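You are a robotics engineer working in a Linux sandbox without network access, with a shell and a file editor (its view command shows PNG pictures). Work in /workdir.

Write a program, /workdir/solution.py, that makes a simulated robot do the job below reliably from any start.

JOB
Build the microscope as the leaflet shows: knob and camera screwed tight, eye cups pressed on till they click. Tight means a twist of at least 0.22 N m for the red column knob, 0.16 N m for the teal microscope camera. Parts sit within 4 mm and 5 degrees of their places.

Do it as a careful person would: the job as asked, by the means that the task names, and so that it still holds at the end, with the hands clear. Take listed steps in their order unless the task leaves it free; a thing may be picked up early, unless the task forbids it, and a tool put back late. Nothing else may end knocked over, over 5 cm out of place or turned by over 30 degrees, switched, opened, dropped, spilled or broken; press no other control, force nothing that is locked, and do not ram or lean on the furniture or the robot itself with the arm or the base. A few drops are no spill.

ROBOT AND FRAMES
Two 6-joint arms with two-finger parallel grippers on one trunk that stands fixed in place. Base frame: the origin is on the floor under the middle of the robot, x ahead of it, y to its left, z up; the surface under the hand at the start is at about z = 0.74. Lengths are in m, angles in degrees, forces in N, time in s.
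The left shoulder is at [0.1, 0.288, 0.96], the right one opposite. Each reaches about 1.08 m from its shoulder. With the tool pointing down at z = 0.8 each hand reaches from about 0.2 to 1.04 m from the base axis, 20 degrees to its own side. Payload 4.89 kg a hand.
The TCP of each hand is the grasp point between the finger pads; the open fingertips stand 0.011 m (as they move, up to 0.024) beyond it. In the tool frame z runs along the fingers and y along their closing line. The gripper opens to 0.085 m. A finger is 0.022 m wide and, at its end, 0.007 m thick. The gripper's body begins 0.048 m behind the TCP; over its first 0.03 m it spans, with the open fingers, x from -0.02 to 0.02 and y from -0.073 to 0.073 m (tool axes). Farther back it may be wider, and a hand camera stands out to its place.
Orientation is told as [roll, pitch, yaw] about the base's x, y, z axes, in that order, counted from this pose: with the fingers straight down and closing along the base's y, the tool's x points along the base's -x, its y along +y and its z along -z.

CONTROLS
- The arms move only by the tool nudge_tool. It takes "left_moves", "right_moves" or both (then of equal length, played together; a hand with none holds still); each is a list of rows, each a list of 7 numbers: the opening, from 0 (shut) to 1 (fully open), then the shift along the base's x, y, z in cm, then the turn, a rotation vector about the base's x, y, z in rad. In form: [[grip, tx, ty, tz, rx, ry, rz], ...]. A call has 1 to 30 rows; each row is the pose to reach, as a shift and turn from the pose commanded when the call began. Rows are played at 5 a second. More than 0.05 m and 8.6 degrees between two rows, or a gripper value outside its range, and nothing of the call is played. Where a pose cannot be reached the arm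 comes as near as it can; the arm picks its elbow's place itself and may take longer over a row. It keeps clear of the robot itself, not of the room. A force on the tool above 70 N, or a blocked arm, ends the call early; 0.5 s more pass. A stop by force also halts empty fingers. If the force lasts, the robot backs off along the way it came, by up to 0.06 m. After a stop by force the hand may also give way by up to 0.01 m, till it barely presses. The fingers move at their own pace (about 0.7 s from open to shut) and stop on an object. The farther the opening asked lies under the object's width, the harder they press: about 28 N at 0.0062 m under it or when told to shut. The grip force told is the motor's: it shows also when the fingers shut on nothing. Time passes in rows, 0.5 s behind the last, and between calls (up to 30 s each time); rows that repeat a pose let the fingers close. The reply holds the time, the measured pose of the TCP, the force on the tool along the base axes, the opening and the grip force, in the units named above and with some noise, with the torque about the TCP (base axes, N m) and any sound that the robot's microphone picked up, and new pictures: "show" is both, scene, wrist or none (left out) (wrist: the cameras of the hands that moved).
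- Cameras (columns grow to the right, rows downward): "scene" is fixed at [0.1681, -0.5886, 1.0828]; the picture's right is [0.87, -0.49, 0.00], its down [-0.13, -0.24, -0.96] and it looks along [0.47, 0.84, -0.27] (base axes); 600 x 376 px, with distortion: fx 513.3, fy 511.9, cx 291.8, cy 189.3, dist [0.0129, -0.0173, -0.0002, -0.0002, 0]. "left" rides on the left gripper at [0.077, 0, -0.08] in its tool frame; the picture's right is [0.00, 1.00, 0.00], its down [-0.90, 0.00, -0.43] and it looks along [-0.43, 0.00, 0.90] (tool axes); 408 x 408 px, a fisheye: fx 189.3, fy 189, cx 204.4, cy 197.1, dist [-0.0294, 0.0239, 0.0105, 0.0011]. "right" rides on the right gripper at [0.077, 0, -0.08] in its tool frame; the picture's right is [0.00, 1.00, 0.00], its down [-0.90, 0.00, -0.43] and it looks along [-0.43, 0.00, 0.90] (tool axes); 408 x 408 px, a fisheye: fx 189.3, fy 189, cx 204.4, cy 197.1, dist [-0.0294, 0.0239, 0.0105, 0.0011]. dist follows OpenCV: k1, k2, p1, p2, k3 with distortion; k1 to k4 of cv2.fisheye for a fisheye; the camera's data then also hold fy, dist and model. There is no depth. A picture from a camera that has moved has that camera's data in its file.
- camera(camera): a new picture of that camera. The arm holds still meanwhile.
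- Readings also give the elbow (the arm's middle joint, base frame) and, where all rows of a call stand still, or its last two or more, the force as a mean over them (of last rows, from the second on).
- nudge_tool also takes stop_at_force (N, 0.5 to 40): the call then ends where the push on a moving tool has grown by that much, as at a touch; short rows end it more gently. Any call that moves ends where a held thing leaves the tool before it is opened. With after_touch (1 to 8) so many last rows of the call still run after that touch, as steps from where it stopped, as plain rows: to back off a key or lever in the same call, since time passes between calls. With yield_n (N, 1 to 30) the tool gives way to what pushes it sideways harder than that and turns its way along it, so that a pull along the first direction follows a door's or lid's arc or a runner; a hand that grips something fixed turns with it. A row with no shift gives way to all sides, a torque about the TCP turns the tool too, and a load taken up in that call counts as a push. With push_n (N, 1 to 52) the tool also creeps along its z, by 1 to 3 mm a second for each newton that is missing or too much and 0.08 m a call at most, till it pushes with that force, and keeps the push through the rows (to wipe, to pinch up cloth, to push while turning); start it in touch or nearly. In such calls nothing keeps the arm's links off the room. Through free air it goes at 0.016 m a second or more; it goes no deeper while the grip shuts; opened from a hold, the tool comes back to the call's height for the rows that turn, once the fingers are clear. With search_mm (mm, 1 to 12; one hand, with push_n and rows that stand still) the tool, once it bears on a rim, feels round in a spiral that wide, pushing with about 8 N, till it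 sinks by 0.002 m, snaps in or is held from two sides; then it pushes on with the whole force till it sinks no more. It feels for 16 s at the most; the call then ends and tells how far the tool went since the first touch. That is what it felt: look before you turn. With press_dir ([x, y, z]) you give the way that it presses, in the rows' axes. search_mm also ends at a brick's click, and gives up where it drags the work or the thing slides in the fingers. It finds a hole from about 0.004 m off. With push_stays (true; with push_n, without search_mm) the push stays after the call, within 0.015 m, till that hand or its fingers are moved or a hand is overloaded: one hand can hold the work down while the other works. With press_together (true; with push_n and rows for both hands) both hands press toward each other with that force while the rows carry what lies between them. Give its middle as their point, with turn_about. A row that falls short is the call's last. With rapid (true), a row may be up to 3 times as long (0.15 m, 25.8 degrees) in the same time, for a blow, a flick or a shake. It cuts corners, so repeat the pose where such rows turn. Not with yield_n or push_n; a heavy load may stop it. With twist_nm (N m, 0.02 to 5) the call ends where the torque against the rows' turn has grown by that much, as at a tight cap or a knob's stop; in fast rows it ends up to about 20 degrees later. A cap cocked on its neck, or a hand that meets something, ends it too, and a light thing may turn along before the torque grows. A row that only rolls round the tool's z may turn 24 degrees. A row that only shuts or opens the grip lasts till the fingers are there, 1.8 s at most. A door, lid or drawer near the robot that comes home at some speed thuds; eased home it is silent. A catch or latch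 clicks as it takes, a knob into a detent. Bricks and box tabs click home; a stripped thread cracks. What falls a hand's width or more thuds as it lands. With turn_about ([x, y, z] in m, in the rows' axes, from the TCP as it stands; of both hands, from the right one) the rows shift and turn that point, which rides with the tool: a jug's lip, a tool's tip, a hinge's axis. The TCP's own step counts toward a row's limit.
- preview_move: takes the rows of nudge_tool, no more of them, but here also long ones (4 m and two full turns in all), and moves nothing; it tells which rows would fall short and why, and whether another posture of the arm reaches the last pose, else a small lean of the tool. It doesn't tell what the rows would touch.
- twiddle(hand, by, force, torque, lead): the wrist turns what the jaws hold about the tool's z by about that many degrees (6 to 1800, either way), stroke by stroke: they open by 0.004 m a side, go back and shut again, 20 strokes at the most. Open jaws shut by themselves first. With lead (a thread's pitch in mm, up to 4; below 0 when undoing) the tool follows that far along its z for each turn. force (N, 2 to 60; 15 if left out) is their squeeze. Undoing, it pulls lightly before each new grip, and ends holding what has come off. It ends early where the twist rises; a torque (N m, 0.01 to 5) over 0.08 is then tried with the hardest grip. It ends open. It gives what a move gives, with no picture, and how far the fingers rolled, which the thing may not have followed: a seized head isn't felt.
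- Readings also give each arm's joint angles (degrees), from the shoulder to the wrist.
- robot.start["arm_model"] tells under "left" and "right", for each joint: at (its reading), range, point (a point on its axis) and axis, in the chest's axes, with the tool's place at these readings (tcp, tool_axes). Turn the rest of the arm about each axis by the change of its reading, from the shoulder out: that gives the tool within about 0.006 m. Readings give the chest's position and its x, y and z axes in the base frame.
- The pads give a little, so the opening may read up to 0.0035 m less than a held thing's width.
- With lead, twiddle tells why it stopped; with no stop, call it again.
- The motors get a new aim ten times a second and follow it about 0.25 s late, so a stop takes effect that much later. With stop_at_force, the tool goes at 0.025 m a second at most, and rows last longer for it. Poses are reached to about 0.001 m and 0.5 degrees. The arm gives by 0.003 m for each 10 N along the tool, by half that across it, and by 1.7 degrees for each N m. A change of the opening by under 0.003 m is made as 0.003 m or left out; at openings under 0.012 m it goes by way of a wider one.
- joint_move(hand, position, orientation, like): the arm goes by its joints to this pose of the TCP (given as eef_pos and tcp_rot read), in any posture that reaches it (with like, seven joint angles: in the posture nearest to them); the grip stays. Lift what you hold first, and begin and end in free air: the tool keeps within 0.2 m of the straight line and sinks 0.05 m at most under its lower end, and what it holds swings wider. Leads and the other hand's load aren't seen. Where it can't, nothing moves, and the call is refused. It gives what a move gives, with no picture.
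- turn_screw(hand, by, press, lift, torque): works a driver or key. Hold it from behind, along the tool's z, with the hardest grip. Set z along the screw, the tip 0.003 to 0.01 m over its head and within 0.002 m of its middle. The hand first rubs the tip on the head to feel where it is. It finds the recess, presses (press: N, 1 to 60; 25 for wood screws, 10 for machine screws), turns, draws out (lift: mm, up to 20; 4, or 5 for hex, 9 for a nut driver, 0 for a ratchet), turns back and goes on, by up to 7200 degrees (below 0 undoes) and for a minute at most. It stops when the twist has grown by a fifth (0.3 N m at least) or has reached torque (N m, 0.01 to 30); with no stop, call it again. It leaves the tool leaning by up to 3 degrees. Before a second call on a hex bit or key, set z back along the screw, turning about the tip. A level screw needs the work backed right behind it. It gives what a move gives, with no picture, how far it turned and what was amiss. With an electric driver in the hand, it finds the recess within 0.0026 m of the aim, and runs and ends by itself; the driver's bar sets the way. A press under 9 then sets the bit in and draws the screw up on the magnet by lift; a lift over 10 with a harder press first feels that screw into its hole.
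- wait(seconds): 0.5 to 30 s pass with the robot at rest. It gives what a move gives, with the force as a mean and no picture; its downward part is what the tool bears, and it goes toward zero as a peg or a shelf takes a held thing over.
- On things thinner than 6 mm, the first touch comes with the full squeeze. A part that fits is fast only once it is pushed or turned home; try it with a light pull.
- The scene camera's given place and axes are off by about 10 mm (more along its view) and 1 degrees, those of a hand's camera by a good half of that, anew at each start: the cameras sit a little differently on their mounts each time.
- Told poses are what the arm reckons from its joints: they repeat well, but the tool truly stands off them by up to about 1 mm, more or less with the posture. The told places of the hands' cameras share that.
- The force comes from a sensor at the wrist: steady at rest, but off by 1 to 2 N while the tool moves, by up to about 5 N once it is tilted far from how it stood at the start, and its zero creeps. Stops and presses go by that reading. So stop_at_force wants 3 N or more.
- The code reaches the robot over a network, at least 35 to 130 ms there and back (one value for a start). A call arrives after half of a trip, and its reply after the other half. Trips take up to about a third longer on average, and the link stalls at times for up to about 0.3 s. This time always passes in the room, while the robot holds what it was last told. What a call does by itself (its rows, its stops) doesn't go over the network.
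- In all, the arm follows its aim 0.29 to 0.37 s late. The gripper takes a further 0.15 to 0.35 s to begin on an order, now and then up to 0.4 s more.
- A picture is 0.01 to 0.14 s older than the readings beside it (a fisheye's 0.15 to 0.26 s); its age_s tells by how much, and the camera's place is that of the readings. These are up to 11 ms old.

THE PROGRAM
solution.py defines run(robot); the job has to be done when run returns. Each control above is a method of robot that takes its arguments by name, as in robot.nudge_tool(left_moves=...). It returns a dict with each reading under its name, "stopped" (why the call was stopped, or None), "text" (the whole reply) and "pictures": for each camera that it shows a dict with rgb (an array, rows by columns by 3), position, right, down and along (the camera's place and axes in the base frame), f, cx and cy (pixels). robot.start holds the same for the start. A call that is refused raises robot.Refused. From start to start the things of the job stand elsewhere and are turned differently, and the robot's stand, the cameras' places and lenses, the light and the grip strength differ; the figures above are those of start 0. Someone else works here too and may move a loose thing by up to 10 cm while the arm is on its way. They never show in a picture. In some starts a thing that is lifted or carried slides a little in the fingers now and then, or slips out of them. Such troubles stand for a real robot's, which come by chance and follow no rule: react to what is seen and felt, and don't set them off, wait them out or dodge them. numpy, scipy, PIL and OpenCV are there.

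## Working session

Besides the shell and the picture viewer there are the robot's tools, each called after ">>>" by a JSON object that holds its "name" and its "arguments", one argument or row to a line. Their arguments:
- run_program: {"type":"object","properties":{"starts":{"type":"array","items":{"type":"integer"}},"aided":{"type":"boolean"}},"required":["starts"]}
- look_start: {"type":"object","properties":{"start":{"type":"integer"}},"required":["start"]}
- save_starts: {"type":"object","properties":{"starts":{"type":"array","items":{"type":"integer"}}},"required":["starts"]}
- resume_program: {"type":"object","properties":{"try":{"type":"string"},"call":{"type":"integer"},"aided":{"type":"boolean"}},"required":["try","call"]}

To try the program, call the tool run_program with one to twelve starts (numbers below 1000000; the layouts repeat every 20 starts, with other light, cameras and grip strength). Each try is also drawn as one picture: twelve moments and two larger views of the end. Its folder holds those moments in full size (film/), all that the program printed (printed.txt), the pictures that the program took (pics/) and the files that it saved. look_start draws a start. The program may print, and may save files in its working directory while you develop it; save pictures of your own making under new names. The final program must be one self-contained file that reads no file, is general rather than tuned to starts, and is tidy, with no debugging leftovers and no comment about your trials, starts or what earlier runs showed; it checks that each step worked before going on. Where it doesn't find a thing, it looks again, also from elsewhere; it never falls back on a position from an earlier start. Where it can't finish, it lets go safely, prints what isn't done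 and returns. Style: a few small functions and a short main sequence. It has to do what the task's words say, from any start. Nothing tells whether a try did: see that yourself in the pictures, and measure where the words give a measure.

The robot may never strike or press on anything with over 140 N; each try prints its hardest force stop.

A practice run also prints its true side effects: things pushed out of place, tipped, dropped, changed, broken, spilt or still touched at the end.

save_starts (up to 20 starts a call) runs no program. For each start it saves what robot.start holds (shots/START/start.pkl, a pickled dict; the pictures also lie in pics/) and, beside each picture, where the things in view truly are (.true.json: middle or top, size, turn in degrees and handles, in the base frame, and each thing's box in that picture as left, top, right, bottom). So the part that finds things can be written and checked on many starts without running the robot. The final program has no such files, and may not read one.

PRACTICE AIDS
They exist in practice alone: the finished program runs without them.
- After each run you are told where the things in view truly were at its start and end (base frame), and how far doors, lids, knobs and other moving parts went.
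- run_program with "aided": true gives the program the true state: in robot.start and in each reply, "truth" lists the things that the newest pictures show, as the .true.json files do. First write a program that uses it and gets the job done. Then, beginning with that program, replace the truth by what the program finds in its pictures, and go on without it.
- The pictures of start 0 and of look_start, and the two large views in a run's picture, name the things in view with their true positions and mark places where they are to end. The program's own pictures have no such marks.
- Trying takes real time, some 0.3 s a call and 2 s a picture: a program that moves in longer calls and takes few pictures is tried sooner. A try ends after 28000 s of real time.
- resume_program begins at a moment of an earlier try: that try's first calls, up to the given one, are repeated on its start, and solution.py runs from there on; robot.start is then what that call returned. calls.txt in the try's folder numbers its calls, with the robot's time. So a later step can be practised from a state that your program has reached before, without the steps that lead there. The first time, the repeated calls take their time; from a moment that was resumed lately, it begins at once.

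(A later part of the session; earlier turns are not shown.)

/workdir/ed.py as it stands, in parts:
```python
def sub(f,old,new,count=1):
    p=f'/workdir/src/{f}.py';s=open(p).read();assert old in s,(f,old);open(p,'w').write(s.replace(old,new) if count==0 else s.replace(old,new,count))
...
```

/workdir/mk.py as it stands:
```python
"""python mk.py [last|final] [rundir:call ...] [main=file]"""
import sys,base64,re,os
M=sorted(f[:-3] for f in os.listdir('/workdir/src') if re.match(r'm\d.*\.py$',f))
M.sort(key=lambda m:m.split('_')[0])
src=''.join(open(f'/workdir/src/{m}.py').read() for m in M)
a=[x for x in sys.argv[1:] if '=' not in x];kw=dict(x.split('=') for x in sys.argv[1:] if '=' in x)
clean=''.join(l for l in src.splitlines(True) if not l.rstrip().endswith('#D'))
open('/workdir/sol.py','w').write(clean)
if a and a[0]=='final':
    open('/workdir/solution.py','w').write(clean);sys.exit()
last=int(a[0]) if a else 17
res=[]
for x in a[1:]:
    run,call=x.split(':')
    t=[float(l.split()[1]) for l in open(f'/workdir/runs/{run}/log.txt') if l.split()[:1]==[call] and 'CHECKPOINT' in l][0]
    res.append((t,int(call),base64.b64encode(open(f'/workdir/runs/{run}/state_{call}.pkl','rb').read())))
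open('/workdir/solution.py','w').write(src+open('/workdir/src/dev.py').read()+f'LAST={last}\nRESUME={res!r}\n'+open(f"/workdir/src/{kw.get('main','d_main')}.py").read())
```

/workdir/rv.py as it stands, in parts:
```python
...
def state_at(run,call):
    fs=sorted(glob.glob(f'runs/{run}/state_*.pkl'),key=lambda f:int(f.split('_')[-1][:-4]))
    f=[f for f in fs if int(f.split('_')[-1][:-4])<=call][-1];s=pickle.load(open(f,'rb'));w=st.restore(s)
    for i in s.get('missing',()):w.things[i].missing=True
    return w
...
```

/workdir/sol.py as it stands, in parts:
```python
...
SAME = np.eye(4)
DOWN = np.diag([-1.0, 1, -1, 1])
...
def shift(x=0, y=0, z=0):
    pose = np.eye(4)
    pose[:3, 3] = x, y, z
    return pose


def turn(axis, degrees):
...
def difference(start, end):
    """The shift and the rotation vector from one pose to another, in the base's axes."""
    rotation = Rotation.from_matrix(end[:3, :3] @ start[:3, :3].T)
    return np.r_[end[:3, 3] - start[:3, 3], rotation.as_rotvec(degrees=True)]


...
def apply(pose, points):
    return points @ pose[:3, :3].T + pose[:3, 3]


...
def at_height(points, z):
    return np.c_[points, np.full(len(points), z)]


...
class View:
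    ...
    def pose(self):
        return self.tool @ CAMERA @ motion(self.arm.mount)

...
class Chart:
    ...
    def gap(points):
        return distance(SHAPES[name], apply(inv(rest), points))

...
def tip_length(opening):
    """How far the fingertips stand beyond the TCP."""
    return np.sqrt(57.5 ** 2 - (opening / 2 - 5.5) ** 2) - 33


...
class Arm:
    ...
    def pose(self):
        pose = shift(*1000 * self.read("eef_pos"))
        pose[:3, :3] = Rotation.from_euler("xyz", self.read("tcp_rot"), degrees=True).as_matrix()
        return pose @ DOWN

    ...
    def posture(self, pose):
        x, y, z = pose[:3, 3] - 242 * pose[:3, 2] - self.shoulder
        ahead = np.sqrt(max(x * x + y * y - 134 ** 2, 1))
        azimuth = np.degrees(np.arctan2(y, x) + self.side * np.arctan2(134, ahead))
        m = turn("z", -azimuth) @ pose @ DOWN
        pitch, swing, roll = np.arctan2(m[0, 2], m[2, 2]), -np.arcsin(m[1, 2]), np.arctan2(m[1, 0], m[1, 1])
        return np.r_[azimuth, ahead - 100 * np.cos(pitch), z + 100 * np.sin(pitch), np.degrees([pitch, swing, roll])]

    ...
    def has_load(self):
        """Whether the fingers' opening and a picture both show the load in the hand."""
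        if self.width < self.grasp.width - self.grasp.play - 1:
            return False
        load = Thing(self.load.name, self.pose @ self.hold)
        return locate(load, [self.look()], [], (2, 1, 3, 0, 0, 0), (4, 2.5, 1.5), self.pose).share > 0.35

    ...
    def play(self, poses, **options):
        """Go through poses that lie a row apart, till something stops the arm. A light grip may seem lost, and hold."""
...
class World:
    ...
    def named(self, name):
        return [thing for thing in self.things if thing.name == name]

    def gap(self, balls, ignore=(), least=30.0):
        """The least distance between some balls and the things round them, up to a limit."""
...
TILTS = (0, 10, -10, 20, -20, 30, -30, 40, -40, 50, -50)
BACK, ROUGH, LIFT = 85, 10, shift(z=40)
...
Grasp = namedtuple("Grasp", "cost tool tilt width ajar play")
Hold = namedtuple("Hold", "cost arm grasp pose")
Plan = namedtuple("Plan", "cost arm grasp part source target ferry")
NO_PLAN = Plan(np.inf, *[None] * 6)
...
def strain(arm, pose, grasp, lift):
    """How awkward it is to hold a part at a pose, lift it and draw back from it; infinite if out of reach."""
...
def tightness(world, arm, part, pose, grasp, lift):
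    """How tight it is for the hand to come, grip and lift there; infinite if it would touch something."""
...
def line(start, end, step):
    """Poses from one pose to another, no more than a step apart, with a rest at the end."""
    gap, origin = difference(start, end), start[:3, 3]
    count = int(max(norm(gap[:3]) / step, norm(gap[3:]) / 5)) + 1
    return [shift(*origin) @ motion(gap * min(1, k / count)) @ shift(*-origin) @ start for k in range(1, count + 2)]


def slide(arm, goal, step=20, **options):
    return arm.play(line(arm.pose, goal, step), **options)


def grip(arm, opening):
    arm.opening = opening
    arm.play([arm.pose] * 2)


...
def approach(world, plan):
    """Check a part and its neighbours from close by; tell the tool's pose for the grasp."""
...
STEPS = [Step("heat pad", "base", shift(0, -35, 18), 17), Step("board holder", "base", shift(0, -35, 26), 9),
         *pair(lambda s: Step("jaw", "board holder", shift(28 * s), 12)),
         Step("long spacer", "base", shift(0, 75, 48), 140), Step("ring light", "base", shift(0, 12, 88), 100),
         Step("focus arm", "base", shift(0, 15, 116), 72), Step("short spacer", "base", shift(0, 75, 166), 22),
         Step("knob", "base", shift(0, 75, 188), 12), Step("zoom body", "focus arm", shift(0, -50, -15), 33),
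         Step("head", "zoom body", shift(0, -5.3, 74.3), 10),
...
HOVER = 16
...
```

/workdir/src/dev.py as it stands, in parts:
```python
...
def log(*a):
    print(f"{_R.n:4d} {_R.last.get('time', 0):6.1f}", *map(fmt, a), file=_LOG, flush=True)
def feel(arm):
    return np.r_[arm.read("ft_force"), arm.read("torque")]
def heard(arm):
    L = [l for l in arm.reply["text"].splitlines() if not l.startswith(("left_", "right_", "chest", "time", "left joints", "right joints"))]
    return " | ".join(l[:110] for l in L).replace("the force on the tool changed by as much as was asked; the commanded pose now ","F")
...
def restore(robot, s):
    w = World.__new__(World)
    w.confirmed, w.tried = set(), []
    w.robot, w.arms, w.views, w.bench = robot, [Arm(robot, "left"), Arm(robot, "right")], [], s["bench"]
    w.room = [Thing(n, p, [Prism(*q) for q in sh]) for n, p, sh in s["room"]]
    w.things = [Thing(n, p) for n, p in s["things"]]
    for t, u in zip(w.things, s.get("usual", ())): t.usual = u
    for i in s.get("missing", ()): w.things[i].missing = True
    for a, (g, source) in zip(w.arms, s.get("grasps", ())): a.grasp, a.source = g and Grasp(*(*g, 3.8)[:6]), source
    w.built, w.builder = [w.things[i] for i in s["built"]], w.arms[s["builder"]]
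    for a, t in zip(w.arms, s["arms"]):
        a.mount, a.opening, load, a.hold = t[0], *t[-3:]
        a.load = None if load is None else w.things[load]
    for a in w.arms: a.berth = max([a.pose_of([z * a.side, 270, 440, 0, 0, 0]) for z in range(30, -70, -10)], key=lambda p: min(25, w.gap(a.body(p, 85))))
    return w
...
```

```bash
cd /workdir; diff /tmp/src_018/m5_plan.py src/m5_plan.py; diff /tmp/src_018/m6_task.py src/m6_task.py | head -120; grep -n "drag" -A22 runs/019_start219/solution.py | head -120; cat runs/019_start219/log.txt | cut -c1-200 | head -20
```

```text
9,10c9,11
< # the hand's tilts, and how much wider it opens. A rough grip only serves to move a part on the bench.
< Grip = namedtuple("Grip", "x y low yaws width cost tilts ajar", defaults=(0, TILTS, 12))
---
> # the hand's tilts, how much wider it opens, and by how much the width may be off.
> # A rough grip only serves to move a part on the bench.
> Grip = namedtuple("Grip", "x y low yaws width cost tilts ajar play", defaults=(0, TILTS, 12, 3.8))
12c13,14
<     "heat pad": [Grip(x, 0, 1.5, [0], 50, abs(x) / 20) for x in (0, -20, 20)],
---
>     "heat pad": [Grip(x, 0, 1.5, [0], 50, abs(x) / 20) for x in (0, -20, 20)]
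>     + [Grip(x, 0, 1.5, [-30, 30], 62, ROUGH + abs(x) / 20, ajar=20, play=15) for x in (0, -30, 30)],
30c32
< Grasp = namedtuple("Grasp", "cost tool tilt width ajar")
---
> Grasp = namedtuple("Grasp", "cost tool tilt width ajar play")
49c51
<             found.append(Grasp(grip.cost + abs(tilt) / 10, tool, tilt, grip.width, ajar))
---
>             found.append(Grasp(grip.cost + abs(tilt) / 10, tool, tilt, grip.width, ajar, grip.play))
52c54
<             found.append(Grasp(ROUGH + grip.cost % ROUGH + 2 * (depth == 0), tool, tilt, grip.width, ajar))
---
>             found.append(Grasp(ROUGH + grip.cost % ROUGH + 2 * (depth == 0), tool, tilt, grip.width, ajar, grip.play))
75,76c77
<     bare = balls - np.outer(balls[:, 3] > 45, [0, 0, 0, SLEEVE])
<     if world.gap(bare, [part], 1) < 0.8:
---
>     if world.gap(balls, [part], 1) < 0.8:
78,81c79,80
<     for each in balls, bare:
<         each[each[:, 3] < 8, :3] += 8 * lift[:3, 3] / norm(lift[:3, 3])
<     tries = sum(other is arm and norm(difference(tool, tried)) < 15 for other, tried in world.tried)
<     if world.gap(bare, [part], 3) < 2.5 or world.crowding(arm, [lift @ tool, back], world.other(arm).berth) < 25:
---
>     balls[balls[:, 3] < 8, :3] += 8 * lift[:3, 3] / norm(lift[:3, 3])
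>     if world.gap(balls, [part], 3) < 2.5 or world.crowding(arm, [lift @ tool, back], world.other(arm).berth) < 35:
82a82,83
>     balls[balls[:, 3] > 45, 3] += 6
>     tries = sum(other is arm and norm(difference(tool, tried)) < 15 for other, tried in world.tried)
158c159,160
<     fittings = [hold for hold in holds(world, part, seat, shift(*lift * seat[:3, 2])) if not (upright and hold.grasp.tilt)]
---
>     fittings = [hold for hold in holds(world, part, seat, shift(*lift * seat[:3, 2]))
>                 if hold.grasp.cost < ROUGH and not (upright and hold.grasp.tilt)]
181,212d182
<     return NO_PLAN
< 
< 
< def touches(world, part):
<     """The ways for either arm to set its shut fingertips on top of a part, best first."""
<     points, found = apply(part.pose, part.points), []
<     top = points[points[:, 2] > points[:, 2].max() - 2]
<     spots = 0.25 * top.mean(0) + 0.75 * top[::len(top) // 8 + 1]
<     for arm, spot, yaw, tilt in itertools.product(world.arms, spots, range(0, 360, 15), (-45, -30, 0, 30, 45)):
<         tip = shift(11 * np.sign(tilt), 0, -tip_length(0))
<         grasp = Grasp(0, inv(part.pose) @ shift(*spot) @ turn("z", yaw) @ turn("y", tilt) @ DOWN @ tip, tilt, 0, 0)
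<         found.append(Hold(burden(world, arm, part, part.pose, grasp) + abs(tilt) / 30, arm, grasp, part.pose))
<     return sorted((hold for hold in found if hold.cost < np.inf), key=lambda hold: hold.cost)
< 
< 
< def burden(world, arm, part, pose, grasp):
<     cost = strain(arm, pose, grasp, LIFT)
<     return cost + tightness(world, arm, part, pose, grasp, LIFT) if cost < np.inf else cost
< 
< 
< def plan_drag(world, part, *_):
<     """A way to draw a part that no hand can grip to a nearer or roomier place."""
<     points, ways = apply(part.pose, part.points), []
<     for length, angle in itertools.product((70, 100, 130), range(0, 360, 20)):
<         way = length * turn("z", angle)[:3, 0]
<         gaps = [world.gap(at_height(points + k * way, 0), [part, world.room[0]], 40) for k in np.linspace(0, 1, 8)]
<         if min(gaps) > min(gaps[0], 10) - 1 and apply(inv(world.bench), points + way)[:, 0].min() > 25:
<             far = min(norm(arm.shoulder - points.mean(0) - way) for arm in world.arms)
<             ways.append((max(far, 850) - gaps[-1], way))
<     for (_, way), touch in itertools.product(sorted(ways, key=lambda way: way[0]), touches(world, part)[:40]):
<         if all(burden(world, touch.arm, part, shift(*k * way) @ part.pose, touch.grasp) < np.inf for k in (1, 0.7, 0.35)):
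<             return Plan(touch.cost, touch.arm, touch.grasp, part, part.pose, shift(*way) @ part.pose, True)
25,27c25,27
<     part.missing = match.share < 0.36
<     if slant(part.pose) < 1:
<         chart = Chart([view], world.bench, part.pose[:3, 3], 60)
---
>     part.missing = match.share < 0.68 * part.usual
>     if slant(part.pose) < 1 and part.pose[2, 3] < TABLE + 1:
>         chart = Chart([view], mat_of(world.bench), part.pose[:3, 3], 60)
43c43
<     if part in world.confirmed and match.share < 0.36:
---
>     if part in world.confirmed and match.share < 0.68 * part.usual:
52,63d51
< def drag(world, plan):
<     """Draw a part along the bench under the shut fingertips."""
<     arm, tool = plan.arm, approach(world, plan)
<     slide(arm, shift(z=8) @ tool, stop_at_force=6)
<     slide(arm, shift(z=-6) @ tool, 2, stop_at_force=4)
<     log("touch", difference(tool, arm.pose), feel(arm))  #D
<     slide(arm, shift(*(plan.target - plan.source)[:3, 3]) @ arm.pose, 6, push_n=7, press_dir=[0, 0, -1])
<     log("dragged", difference(tool, arm.pose), feel(arm), heard(arm))  #D
<     slide(arm, LIFT @ arm.pose)
<     plan.part.pose, plan.part.missing = plan.target, True
< 
< 
70c58
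<     if blocked or abs(arm.width - grasp.width) > 3.8:
---
>     if blocked or abs(arm.width - grasp.width) > grasp.play:
79c67
<     """Find how the load sits in the hand: as it was gripped, unless a slid pose matches clearly better."""
---
>     """Find how the load sits in the hand: as it was gripped, unless it has clearly slid down or sagged."""
81,83c69,71
<     slid = Thing(part.name, gripped)
<     starts = [arm.pose @ shift(z=z) @ turn("y", tilt) @ arm.hold for z, tilt in ((0, 0), (6, 0), (0, 8), (0, -8))]
<     loose = refit(slid, [view], [], starts, (3, 1, 5, 1, 6, 1), (6, 4, 3, 2, 1.5), arm.pose)
---
>     slid, pads = Thing(part.name, gripped), arm.pose @ shift(z=tip_length(arm.width) - 6) @ DOWN @ turn("y", -arm.grasp.tilt)
>     starts = [pads @ shift(z=-z) @ turn("y", sag) @ inv(pads) @ gripped for z, sag in ((0, 0), (5, 0), (0, 6), (0, -6))]
>     loose = refit(slid, [view], [], starts, (0, 1, 5, 0, 6, 1), (5, 3, 2, 1.5), pads)
311c299
<     for planner in make_plan, plan_clearing, plan_drag:
---
>     for planner in make_plan, plan_clearing:
321,322d308
<     if not plan.grasp.width:
<         return drag(world, plan)
1191:def plan_drag(world, part, *_):
1192-    """A way to draw a part that no hand can grip to a nearer or roomier place."""
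1193-    points, ways = apply(part.pose, part.points), []
1194-    for length, angle in itertools.product((70, 100, 130), range(0, 360, 20)):
1195-        way = length * turn("z", angle)[:3, 0]
1196-        gaps = [world.gap(at_height(points + k * way, 0), [part, world.room[0]], 40) for k in np.linspace(0, 1, 8)]
1197-        if min(gaps) > min(gaps[0], 10) - 1 and apply(inv(world.bench), points + way)[:, 0].min() > 25:
1198-            far = min(norm(arm.shoulder - points.mean(0) - way) for arm in world.arms)
1199-            ways.append((max(far, 850) - gaps[-1], way))
1200-    for (_, way), touch in itertools.product(sorted(ways, key=lambda way: way[0]), touches(world, part)[:40]):
1201-        poses = [shift(*k * way - [0, 0, 3]) @ part.pose for k in np.linspace(1, 0, 8)]
1202-        if all(burden(world, touch.arm, part, pose, touch.grasp) < touch.cost + 3 for pose in poses):
1203-            return Plan(touch.cost, touch.arm, touch.grasp, part, part.pose, shift(*way) @ part.pose, True)
1204-    return NO_PLAN
1205-
1206-
1207-# ---------------------------------------------------------------- taking and carrying parts
1208-
1209-def line(start, end, step):
1210-    """Poses from one pose to another, no more than a step apart, with a rest at the end."""
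1211-    gap, origin = difference(start, end), start[:3, 3]
1212-    count = int(max(norm(gap[:3]) / step, norm(gap[3:]) / 5)) + 1
1213-    return [shift(*origin) @ motion(gap * min(1, k / count)) @ shift(*-origin) @ start for k in range(1, count + 2)]
--
1256:def drag(world, plan):
1257-    """Draw a part along the bench under the shut fingertips."""
1258-    arm, tool = plan.arm, approach(world, plan)
1259-    slide(arm, shift(z=8) @ tool, stop_at_force=6)
1260-    slide(arm, shift(z=-6) @ tool, 2, stop_at_force=4)
1261-    log("touch", difference(tool, arm.pose), feel(arm))  #D
1262-    pressed = shift(z=-3.5) @ arm.pose
1263-    arm.play([pressed] * 4 + line(pressed, shift(*(plan.target - plan.source)[:3, 3]) @ pressed, 6))
1264:    log("dragged", difference(tool, arm.pose), feel(arm), heard(arm))  #D
1265-    slide(arm, LIFT @ arm.pose)
1266-    plan.part.pose, plan.part.missing = plan.target, True
1267-
1268-
1269-def take(world, plan):
1270-    arm, grasp, part, tool = plan.arm, plan.grasp, plan.part, approach(world, plan)
1271-    blocked = slide(arm, tool, stop_at_force=6)
1272-    if not blocked:
1273-        grip(arm, SQUEEZE.get(part.name, 0))
1274-    log("gripped", blocked, arm.width, arm.read("grip_force"), feel(arm), difference(arm.pose, tool))  #D
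1275-    if blocked or abs(arm.width - grasp.width) > 3.8:
1276-        grip(arm, grasp.ajar)
1277-        slide(arm, tool @ shift(z=-BACK))
1278-        part.missing = True
1279-        raise Trouble(f"the hand did not get hold of the {part.name}")
1280-    arm.load, arm.hold, arm.source = part, inv(arm.pose) @ part.pose, part.pose
1281-
1282-
1283-def see_hold(arm, view):
1284-    """Find how the load sits in the hand: as it was gripped, unless it has clearly slid down or sagged."""
1285-    part, gripped = arm.load, arm.pose @ arm.hold
1286-    slid, pads = Thing(part.name, gripped), arm.pose @ shift(z=tip_length(arm.width) - 6) @ DOWN @ turn("y", -arm.grasp.tilt)
--
1516:    for planner in make_plan, plan_clearing, plan_drag:
1517-        plan = cheapest(*(planner(world, part, seat, step.depth + HOVER, part.name in THREADS) for part in parts))
1518-        if plan.arm:
1519-            log("plan", plan.cost, plan.arm.name, plan.part.name, difference(DOWN, plan.grasp.tool), plan.grasp.width, "FERRY" * plan.ferry, slant(plan.source), slant(plan.target))  #D
1520-            return plan
1521-    raise Defeat(f"the {step.part} is out of reach")
1522-
1523-
1524-def carry_out(world, step, plan, host):
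1525-    """Fit a step's part, or bring a part to a better spot."""
1526-    if not plan.grasp.width:
1527:        return drag(world, plan)
1528-    take(world, plan)
1529-    if is_at(plan.part, plan.target, step.depth) and not plan.ferry:
1530-        return fit_load(world, plan.arm, step, plan.target)
1531-    slide(plan.arm, LIFT @ plan.arm.pose)
1532-    if plan.ferry:
1533-        return set_down(world, plan.arm, plan.target)
1534-    return fit_load(world, plan.arm, step, aim(world, plan.arm, host, inv(host.pose) @ plan.target, step.depth))
1535-
1536-
1537-def tidy(world, step, seat):
1538-    """Put back what a hand still holds, free the hands and find what is missing."""
1539-    for arm in world.arms:
1540-        if arm.load:
1541-            set_down(world, arm, arm.source)
1542-        elif arm.grasp and world.clearance(arm, [arm.pose])[1] < 2:
1543-            grip(arm, arm.grasp.ajar)
1544-            slide(arm, arm.pose @ shift(z=-BACK))
1545-    while thing := next((thing for thing in world.things if thing.missing), None):
1546-        thing.missing, wanted = False, thing.name == step.part
1547-        world.confirmed.add(thing)
1548-        near = wanted and norm((thing.pose - seat)[:2, 3]) < 60
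1549-        if near and (pose := look_at_seat(world, seat_views(world, step, seat), thing, seat)) is not None:
  32   86.1 CHECKPOINT ==== heat pad
  32   86.1 plan 5.02 left heat pad [28.67 21.49 32.92 -29.15 38.36 70.36] 0 FERRY 0.00 0.00
  34   97.9 rival 109.00 112.00 [0.00 0.02 0.00 0.00 0.00 0.00]
  34   97.9 before grasp 0.57 [0.05 0.54 0.00 0.00 0.00 -0.33]
  37  104.9 touch [0.02 0.58 0.68 0.07 0.10 -0.10] [-1.00 -0.70 1.20 0.06 -0.09 0.11]
  38  111.0 dragged [-65.18 -112.12 -2.82 0.07 -0.10 -0.10] [-0.90 -1.10 -0.20 0.09 -0.09 0.15] 
  39  112.5 CHECKPOINT ==== heat pad
  48  135.9 again heat pad 0.40 [0.70 0.19] [1034.83 -12.46 740.00] 0.00 [64.93 112.06 0.00 0.00 0.00 -0.27]
  48  135.9 plan 4.87 left heat pad [28.63 21.50 32.92 -29.25 38.31 70.61] 0 FERRY 0.00 0.00
  50  147.7 rival 133.00 131.00 [-0.01 -0.00 0.00 0.00 0.00 -0.03]
  50  147.7 before grasp 0.67 [0.45 0.95 0.00 0.00 0.00 -0.06]
  53  154.6 touch [0.49 -0.17 0.48 -0.14 0.20 0.32] [-1.80 -0.60 1.40 0.03 -0.13 0.08]
  54  160.7 dragged [-65.11 -112.87 -3.42 -0.21 0.20 0.25] [-1.20 -0.30 0.20 -0.01 -0.08 0.07] 
  55  162.2 CHECKPOINT ==== heat pad
  64  185.6 again heat pad 0.40 [0.70 0.12] [1034.66 -12.44 740.00] 0.00 [64.83 112.61 0.00 0.00 0.00 -0.18]
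  64  185.6 plan 4.75 right heat pad [28.60 21.51 32.92 -41.00 -31.40 -98.98] 0 FERRY 0.00 0.00
  67  205.1 rival 157.18 157.15 [0.00 0.02 -0.00 0.00 0.00 -0.01]
  67  205.1 before grasp 0.79 [2.02 -0.68 0.00 0.00 0.00 0.03]
  70  212.1 touch [0.65 0.22 0.78 -0.28 0.10 -0.21] [-0.30 1.20 0.60 -0.15 -0.09 -0.10]
  71  217.2 dragged [-99.55 0.42 -2.92 -0.21 -0.10 -0.14] [-0.30 1.70 0.80 -0.18 -0.02 -0.15] 
```

```bash
cd /workdir; export OMP_NUM_THREADS=1 OPENBLAS_NUM_THREADS=1; cp -r src /tmp/src_019; cat ed.py; python - <<'E'
from ed import *
f='m5_plan'
import os
print(os.path.exists('src/m5_plan.py'))
E
```

```text
def sub(f,old,new,count=1):
    p=f'/workdir/src/{f}.py';s=open(p).read();assert old in s,(f,old);open(p,'w').write(s.replace(old,new) if count==0 else s.replace(old,new,count))
def between(f,a,b,new):
    p=f'/workdir/src/{f}.py';s=open(p).read();i=s.index(a);j=s.index(b,i+1) if b else len(s);open(p,'w').write(s[:i]+new+s[j:])
True
```

```bash
cd /workdir; export OMP_NUM_THREADS=1 OPENBLAS_NUM_THREADS=1; python - <<'E'
from ed import *
f='m5_plan'
sub(f,'''# the hand's tilts, how much wider it opens, and by how much the width may be off.
# A rough grip only serves to move a part on the bench.
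Grip = namedtuple("Grip", "x y low yaws width cost tilts ajar play", defaults=(0, TILTS, 12, 3.8))''','''# the hand's tilts, and how much wider it opens. A rough grip only serves to move a part on the bench.
Grip = namedtuple("Grip", "x y low yaws width cost tilts ajar", defaults=(0, TILTS, 12))''')
sub(f,'''for x in (0, -20, 20)]
    + [Grip(x, 0, 1.5, [-30, 30], 62, ROUGH + abs(x) / 20, ajar=20, play=15) for x in (0, -30, 30)],''','''for x in (0, -20, 20)],''')
sub(f,'"cost tool tilt width ajar play"','"cost tool tilt width ajar"')
sub(f,', ajar, grip.play))',', ajar))',0)
open('src/m5_plan.py','a').write('''

def burden(world, arm, part, pose, grasp):
    cost = strain(arm, pose, grasp, LIFT)
    return cost + tightness(world, arm, part, pose, grasp, LIFT) if cost < np.inf else cost


def hooks(world, part):
    """The ways for either arm to set a corner of its shut fingertips into a pin hole of a flat part, best first."""
    found, plate = [], part.shape[0]
    holes = [shift(x, y, plate.top) for x, y, radius, *_ in plate.holes if radius < 4]
    for arm, hole, yaw, tilt, a, b in itertools.product(world.arms, holes, range(0, 360, 10), (35, 45), (1, -1), (1, -1)):
        corner = turn("z", np.degrees(np.arctan2(-b, a))) @ shift(11 * a, 7 * b, -tip_length(0))
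        grasp = Grasp(0, hole @ turn("z", yaw) @ turn("y", tilt) @ DOWN @ corner, tilt, 0, 0)
        found.append(Hold(burden(world, arm, part, part.pose, grasp), arm, grasp, part.pose))
    return sorted((hold for hold in found if hold.cost < np.inf), key=lambda hold: hold.cost)


def plan_hooking(world, part, *_):
    """A way to draw a flat part that no hand can grip nearer."""
    points, ways = apply(part.pose, part.points), []
    for length, angle in itertools.product((50, 75, 100), range(120, 250, 15)):
        way = length * turn("z", angle)[:3, 0]
        if min(world.gap(at_height(points + k * way, 0), [part, world.room[0]]) for k in (0.3, 0.6, 1)) > 12:
            ways.append(way)
    for way, hook in itertools.product(sorted(ways, key=lambda way: way[0]), hooks(world, part)[:30]):
        poses = [shift(*k * way - [0, 0, 3]) @ part.pose for k in np.linspace(1, 0, 6)]
        if all(burden(world, hook.arm, part, pose, hook.grasp) < hook.cost + 3 for pose in poses):
            return Plan(hook.cost, hook.arm, hook.grasp, part, part.pose, shift(*way) @ part.pose, True)
    return NO_PLAN
''')
f='m6_task'
sub(f,'> grasp.play:','> 3.8:')
sub(f,'''def take(world, plan):''','''def draw_nearer(world, plan):
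    """Hook a part by a hole and draw it along the bench."""
    arm, tool = plan.arm, approach(world, plan)
    slide(arm, shift(z=8) @ tool, stop_at_force=6)
    slide(arm, shift(z=-6) @ tool, 2, stop_at_force=4)
    log("touch", difference(tool, arm.pose), feel(arm))  #D
    pressed = shift(z=-2) @ arm.pose
    arm.play([pressed] * 3 + line(pressed, shift(*(plan.target - plan.source)[:3, 3]) @ pressed, 4))
    log("dragged", difference(tool, arm.pose), feel(arm), heard(arm))  #D
    slide(arm, LIFT @ arm.pose)
    plan.part.pose, plan.part.missing = plan.target, True


def take(world, plan):''')
sub(f,'in make_plan, plan_clearing:','in make_plan, plan_clearing, plan_hooking:')
sub(f,'''    take(world, plan)
    if is_at''','''    if not plan.grasp.width:
        return draw_nearer(world, plan)
    take(world, plan)
    if is_at''')
sub('m3_arm','self.grasp.width - self.grasp.play - 1','self.grasp.width - 5')
sub('dev','Grasp(*(*g, 3.8)[:6])','Grasp(*g[:5])')
E
python mk.py 1 018_start219:32; cat > t_drag.py <<'E'
import st,pickle,sys,rv,time
from sol import *
w=rv.state_at('018_start219',32);step=STEPS[0];T=w.built[0].pose@step.seat;p=w.named('heat pad')[0]
print(difference(SAME,p.pose))
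t=time.time();H=hooks(w,p);print(time.time()-t)
for h in H[:40]:
    tool=h.pose@h.grasp.tool;c=apply(tool,np.array([[11*a,7*b,tip_length(0)] for a in(1,-1) for b in (1,-1)]))
    print(round(h.cost,2),h.arm.name,h.grasp.tilt,h.arm.posture(tool),c[c[:,2].argmin()])
for i in range(4):
    t=time.time()
    for planner in make_plan,plan_clearing,plan_hooking:
        pl=planner(w,p,T,step.depth+HOVER,False)
        if pl.arm:break
    print(planner.__name__,pl.cost,pl.arm and pl.arm.name,pl.ferry,pl.part.name,difference(DOWN,pl.grasp.tool),difference(pl.source,pl.target),time.time()-t)
    if not pl.ferry:break
    pl.part.pose=pl.target
E
python t_drag.py
```

```text
[1034.9   -11.94  740.      0.      0.    105.55]
0.9387869834899902
8.59 left 45 [-18.53 797.26 -82.17 -42.4   16.77 -27.46] [1021.49   36.23  748.  ]
9.61 left 45 [-18.53 797.26 -82.17 -42.4   16.77 152.54] [1021.49   36.23  748.  ]
plan_hooking 9.61269141552034 left True heat pad [ 48.63   8.51  34.14 -40.52  21.09  33.16] [-70.71 -70.71   0.     0.     0.     0.  ] 6.188182353973389
plan_hooking 0.4555221348953374 right True heat pad [ 45.58  -0.71  35.15   4.9  -37.24 -72.51] [-72.44 -19.41   0.     0.     0.     0.  ] 6.133472681045532
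make_plan 6.735719170997685 right True heat pad [20.    0.   22.59  0.    0.    0.  ] [-293.62  101.37    0.      0.      0.     74.28] 2.323606014251709
make_plan 0.4131569882811975 left False heat pad [ 0.    0.   22.59  0.    0.    0.  ] [133.75 247.56  18.     0.     0.    86.46] 0.8210127353668213
```

```bash
cd /workdir; export OMP_NUM_THREADS=1 OPENBLAS_NUM_THREADS=1; python - <<'E'
from ed import *
sub('m5_plan','range(0, 360, 10), (35, 45), (1, -1)','range(0, 360, 6), (40, 45, 50), (1, -1)')
E
python mk.py 1 018_start219:32; python t_drag.py
```

```text
[1034.9   -11.94  740.      0.      0.    105.55]
1.970465898513794
1.89 left 45 [-19.26 803.35 -80.65 -41.23  19.92 -23.75] [1021.49   36.23  748.  ]
2.97 left 45 [-19.26 803.35 -80.65 -41.23  19.92 156.25] [1021.49   36.23  748.  ]
3.59 left 45 [-18.94 799.98 -80.76 -41.31  19.71  65.99] [1021.49   36.23  748.  ]
3.97 left 45 [ -18.94  799.98  -80.76  -41.31   19.71 -114.01] [1021.49   36.23  748.  ]
plan_hooking 2.973242327150174 left True heat pad [ 48.04   8.39  34.14 -41.38  19.74  36.94] [-70.71 -70.71   0.     0.     0.     0.  ] 6.358579874038696
plan_hooking 0.5748112721409291 left True heat pad [ 53.98   5.11  34.75 -13.77  46.49 117.08] [-64.95  37.5    0.     0.     0.     0.  ] 7.829721450805664
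plan_clearing 0.0463351345692715 left True head [  0.    22.    26.92  -0.    -0.   -90.  ] [-242.52   88.4     0.      0.      0.      5.31] 8.019143104553223
make_plan 6.413117612876399 right False heat pad [ -5.16   0.    25.08   0.   -20.     0.  ] [-167.36  292.02   18.      0.      0.    -19.26] 2.544415235519409
```

>>> {"name": "resume_program", "arguments": {
  "try": "018_start219",
  "call": 32
}}

```text
start 219: the program ran to its end; ended at 266 s after 60 calls; force stops 0; side effects: none; picture: runs/020_start219/film.png
truly, at the start (base frame, m): microscope base middle [0.766, 0.245, 0.84], turned -94.0 degrees; white heat pad middle [1.034, -0.012, 0.744], turned -75.0 degrees; blue board holder middle [0.578, 0.39, 0.746], turned 116.0 degrees; beige jaw middle [0.631, 0.547, 0.752], turned 36.0 degrees; beige jaw middle [0.623, 0.279, 0.752], turned -8.0 degrees; long spacer middle [0.54, 0.224, 0.76], turned -45.0 degrees; ring light middle [0.81, 0.55, 0.754], turned -21.0 degrees; focus arm middle [0.737, 0.393, 0.765], turned -89.0 degrees; short spacer middle [0.639, -0.102, 0.751], turned -83.0 degrees; zoom body middle [0.69, 0.059, 0.782], turned -111.0 degrees; binocular head middle [0.811, -0.058, 0.77], turned 85.0 degrees; eyepiece middle [0.825, -0.169, 0.764], turned 61.0 degrees; eyepiece middle [0.695, -0.1, 0.764], turned 63.0 degrees; camera adapter middle [0.603, 0.215, 0.761], turned -18.0 degrees; red column knob middle [0.608, 0.134, 0.748], turned -7.0 degrees; rubber eye cup middle [0.833, 0.045, 0.747], turned 47.0 degrees
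truly, at the end (base frame, m): microscope base middle [0.766, 0.245, 0.84], turned -94.0 degrees; white heat pad middle [0.731, 0.246, 0.762], turned 86.0 degrees; blue board holder middle [0.578, 0.39, 0.746], turned 116.0 degrees; beige jaw middle [0.623, 0.279, 0.752], turned -8.0 degrees; long spacer middle [0.54, 0.224, 0.76], turned -45.0 degrees; ring light middle [0.81, 0.55, 0.754], turned -21.0 degrees; focus arm middle [0.737, 0.393, 0.765], turned -89.0 degrees; short spacer middle [0.639, -0.102, 0.751], turned -83.0 degrees; zoom body middle [0.69, 0.059, 0.782], turned -111.0 degrees; binocular head middle [0.811, -0.058, 0.77], turned 85.0 degrees; eyepiece middle [0.825, -0.169, 0.764], turned 61.0 degrees; eyepiece middle [0.695, -0.1, 0.764], turned 63.0 degrees; camera adapter middle [0.603, 0.215, 0.761], turned -18.0 degrees; red column knob middle [0.608, 0.134, 0.748], turned -7.0 degrees; rubber eye cup middle [0.833, 0.045, 0.747], turned 47.0 degrees; rubber eye cup middle [0.536, -0.088, 0.747], turned -177.0 degrees
calls 92 cpu 28 MB 163
```

```bash
cd /workdir; cut -c1-220 runs/020_start219/log.txt
```

```text
  32   86.1 CHECKPOINT ==== heat pad
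  32   86.1 plan 2.97 left heat pad [48.04 8.39 34.14 -41.38 19.74 36.94] 0 FERRY 0.00 0.00
  35  102.3 rival 127.86 122.76 [-0.28 1.04 0.00 0.00 0.00 -0.06]
  35  102.3 before grasp 0.60 [-0.24 -0.40 0.00 0.00 0.00 -0.36]
  38  109.7 touch [0.52 -0.13 -3.24 0.42 0.00 0.22] [-1.50 -1.40 0.80 0.09 -0.07 0.14]
  39  116.2 dragged [-69.98 -70.63 -3.74 0.47 -0.19 0.32] [0.00 0.60 3.60 0.17 -0.15 0.15] 
  40  117.6 CHECKPOINT ==== heat pad
  49  141.3 again heat pad 0.40 [0.81 0.10] [991.66 -65.20 740.00] 0.00 [27.48 17.45 0.00 0.00 0.00 34.23]
  49  141.3 MISSING eyepiece 0.27
  59  170.1 again eyepiece 0.40 [0.35 0.23 0.12] [825.66 -168.88 740.00] 0.00 [0.45 -1.21 0.00 0.00 0.00 -0.00]
  59  170.1 plan 0.59 left heat pad [56.22 1.80 34.75 1.15 43.95 83.15] 0 FERRY 0.00 0.00
  62  191.8 rival 132.01 132.07 [0.00 -0.00 0.00 0.00 0.00 -0.02]
  62  191.8 before grasp 0.82 [-0.47 -0.22 0.00 0.00 0.00 -0.01]
  65  198.8 touch [0.59 0.38 -2.05 -0.30 -0.35 -0.25] [-0.30 -0.90 0.40 0.07 -0.01 0.14]
  66  205.5 dragged [-85.81 50.18 -3.35 -0.30 -0.35 -0.25] [0.00 -2.00 1.60 0.09 0.01 0.15] 
  67  207.0 CHECKPOINT ==== heat pad
  76  229.2 again heat pad 0.40 [0.86 0.20] [911.81 -12.06 740.00] 0.00 [6.75 3.14 0.00 0.00 0.00 5.42]
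  76  229.2 plan 3.78 left heat pad [-2.62 0.00 24.18 0.00 -10.00 0.00] 50  0.00 0.00
  78  237.1 rival 132.00 133.00 [0.11 0.16 0.00 -0.00 -0.00 -179.77]
  78  237.1 before grasp 0.74 [1.11 -0.73 0.00 0.00 0.00 -0.13]
  81  244.2 gripped None 50.00 [29.80] [-0.60 0.10 0.10 -0.02 -0.08 0.02] [-0.33 0.41 -0.22 0.16 -0.11 0.30]
  84  252.0 hold 0.37 88.65 [0.03 0.37] loose 0.57 135.91 [-0.31 -0.01 -0.93 0.03 0.55 0.18] 50.00 SLID
  84  252.0 stack 0.49 [0.41 -0.84 0.00 0.00 0.00 0.06]
  87  256.6 lower -3 at [0.94 -0.62 17.17 0.30 -0.05 0.09] [0.20 1.00 1.20 0.02 -0.01 0.02] stopped in row 6 (left hand): 
  88  260.2 search [1.95 -0.03 0.46 -0.10 0.05 -0.38] [-1.00 0.30 1.50 -0.09 -0.12 0.01] the left tool went since the first touch: [-0.0006, 0.0012, -0.0164] | stopped in row 3 (left hand): it sank and bears again, or is
  89  261.9 lower -3 at [1.97 -0.23 0.46 -0.10 0.05 -0.38] [-1.90 0.40 7.00 0.08 -0.04 0.09] 
  92  265.6 on seat 1 0.83 [-0.97 -0.63 1.57 -0.20 -0.06 0.06]
  92  265.6 released 0.93 [-0.37 -0.51 0.15 -0.02 -0.45 0.01]
  92  265.6 CHECKPOINT end
```

```bash
cd /workdir; export OMP_NUM_THREADS=1 OPENBLAS_NUM_THREADS=1; python mk.py 17; cp -r src /tmp/src_021
```

```text
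(no output)
```

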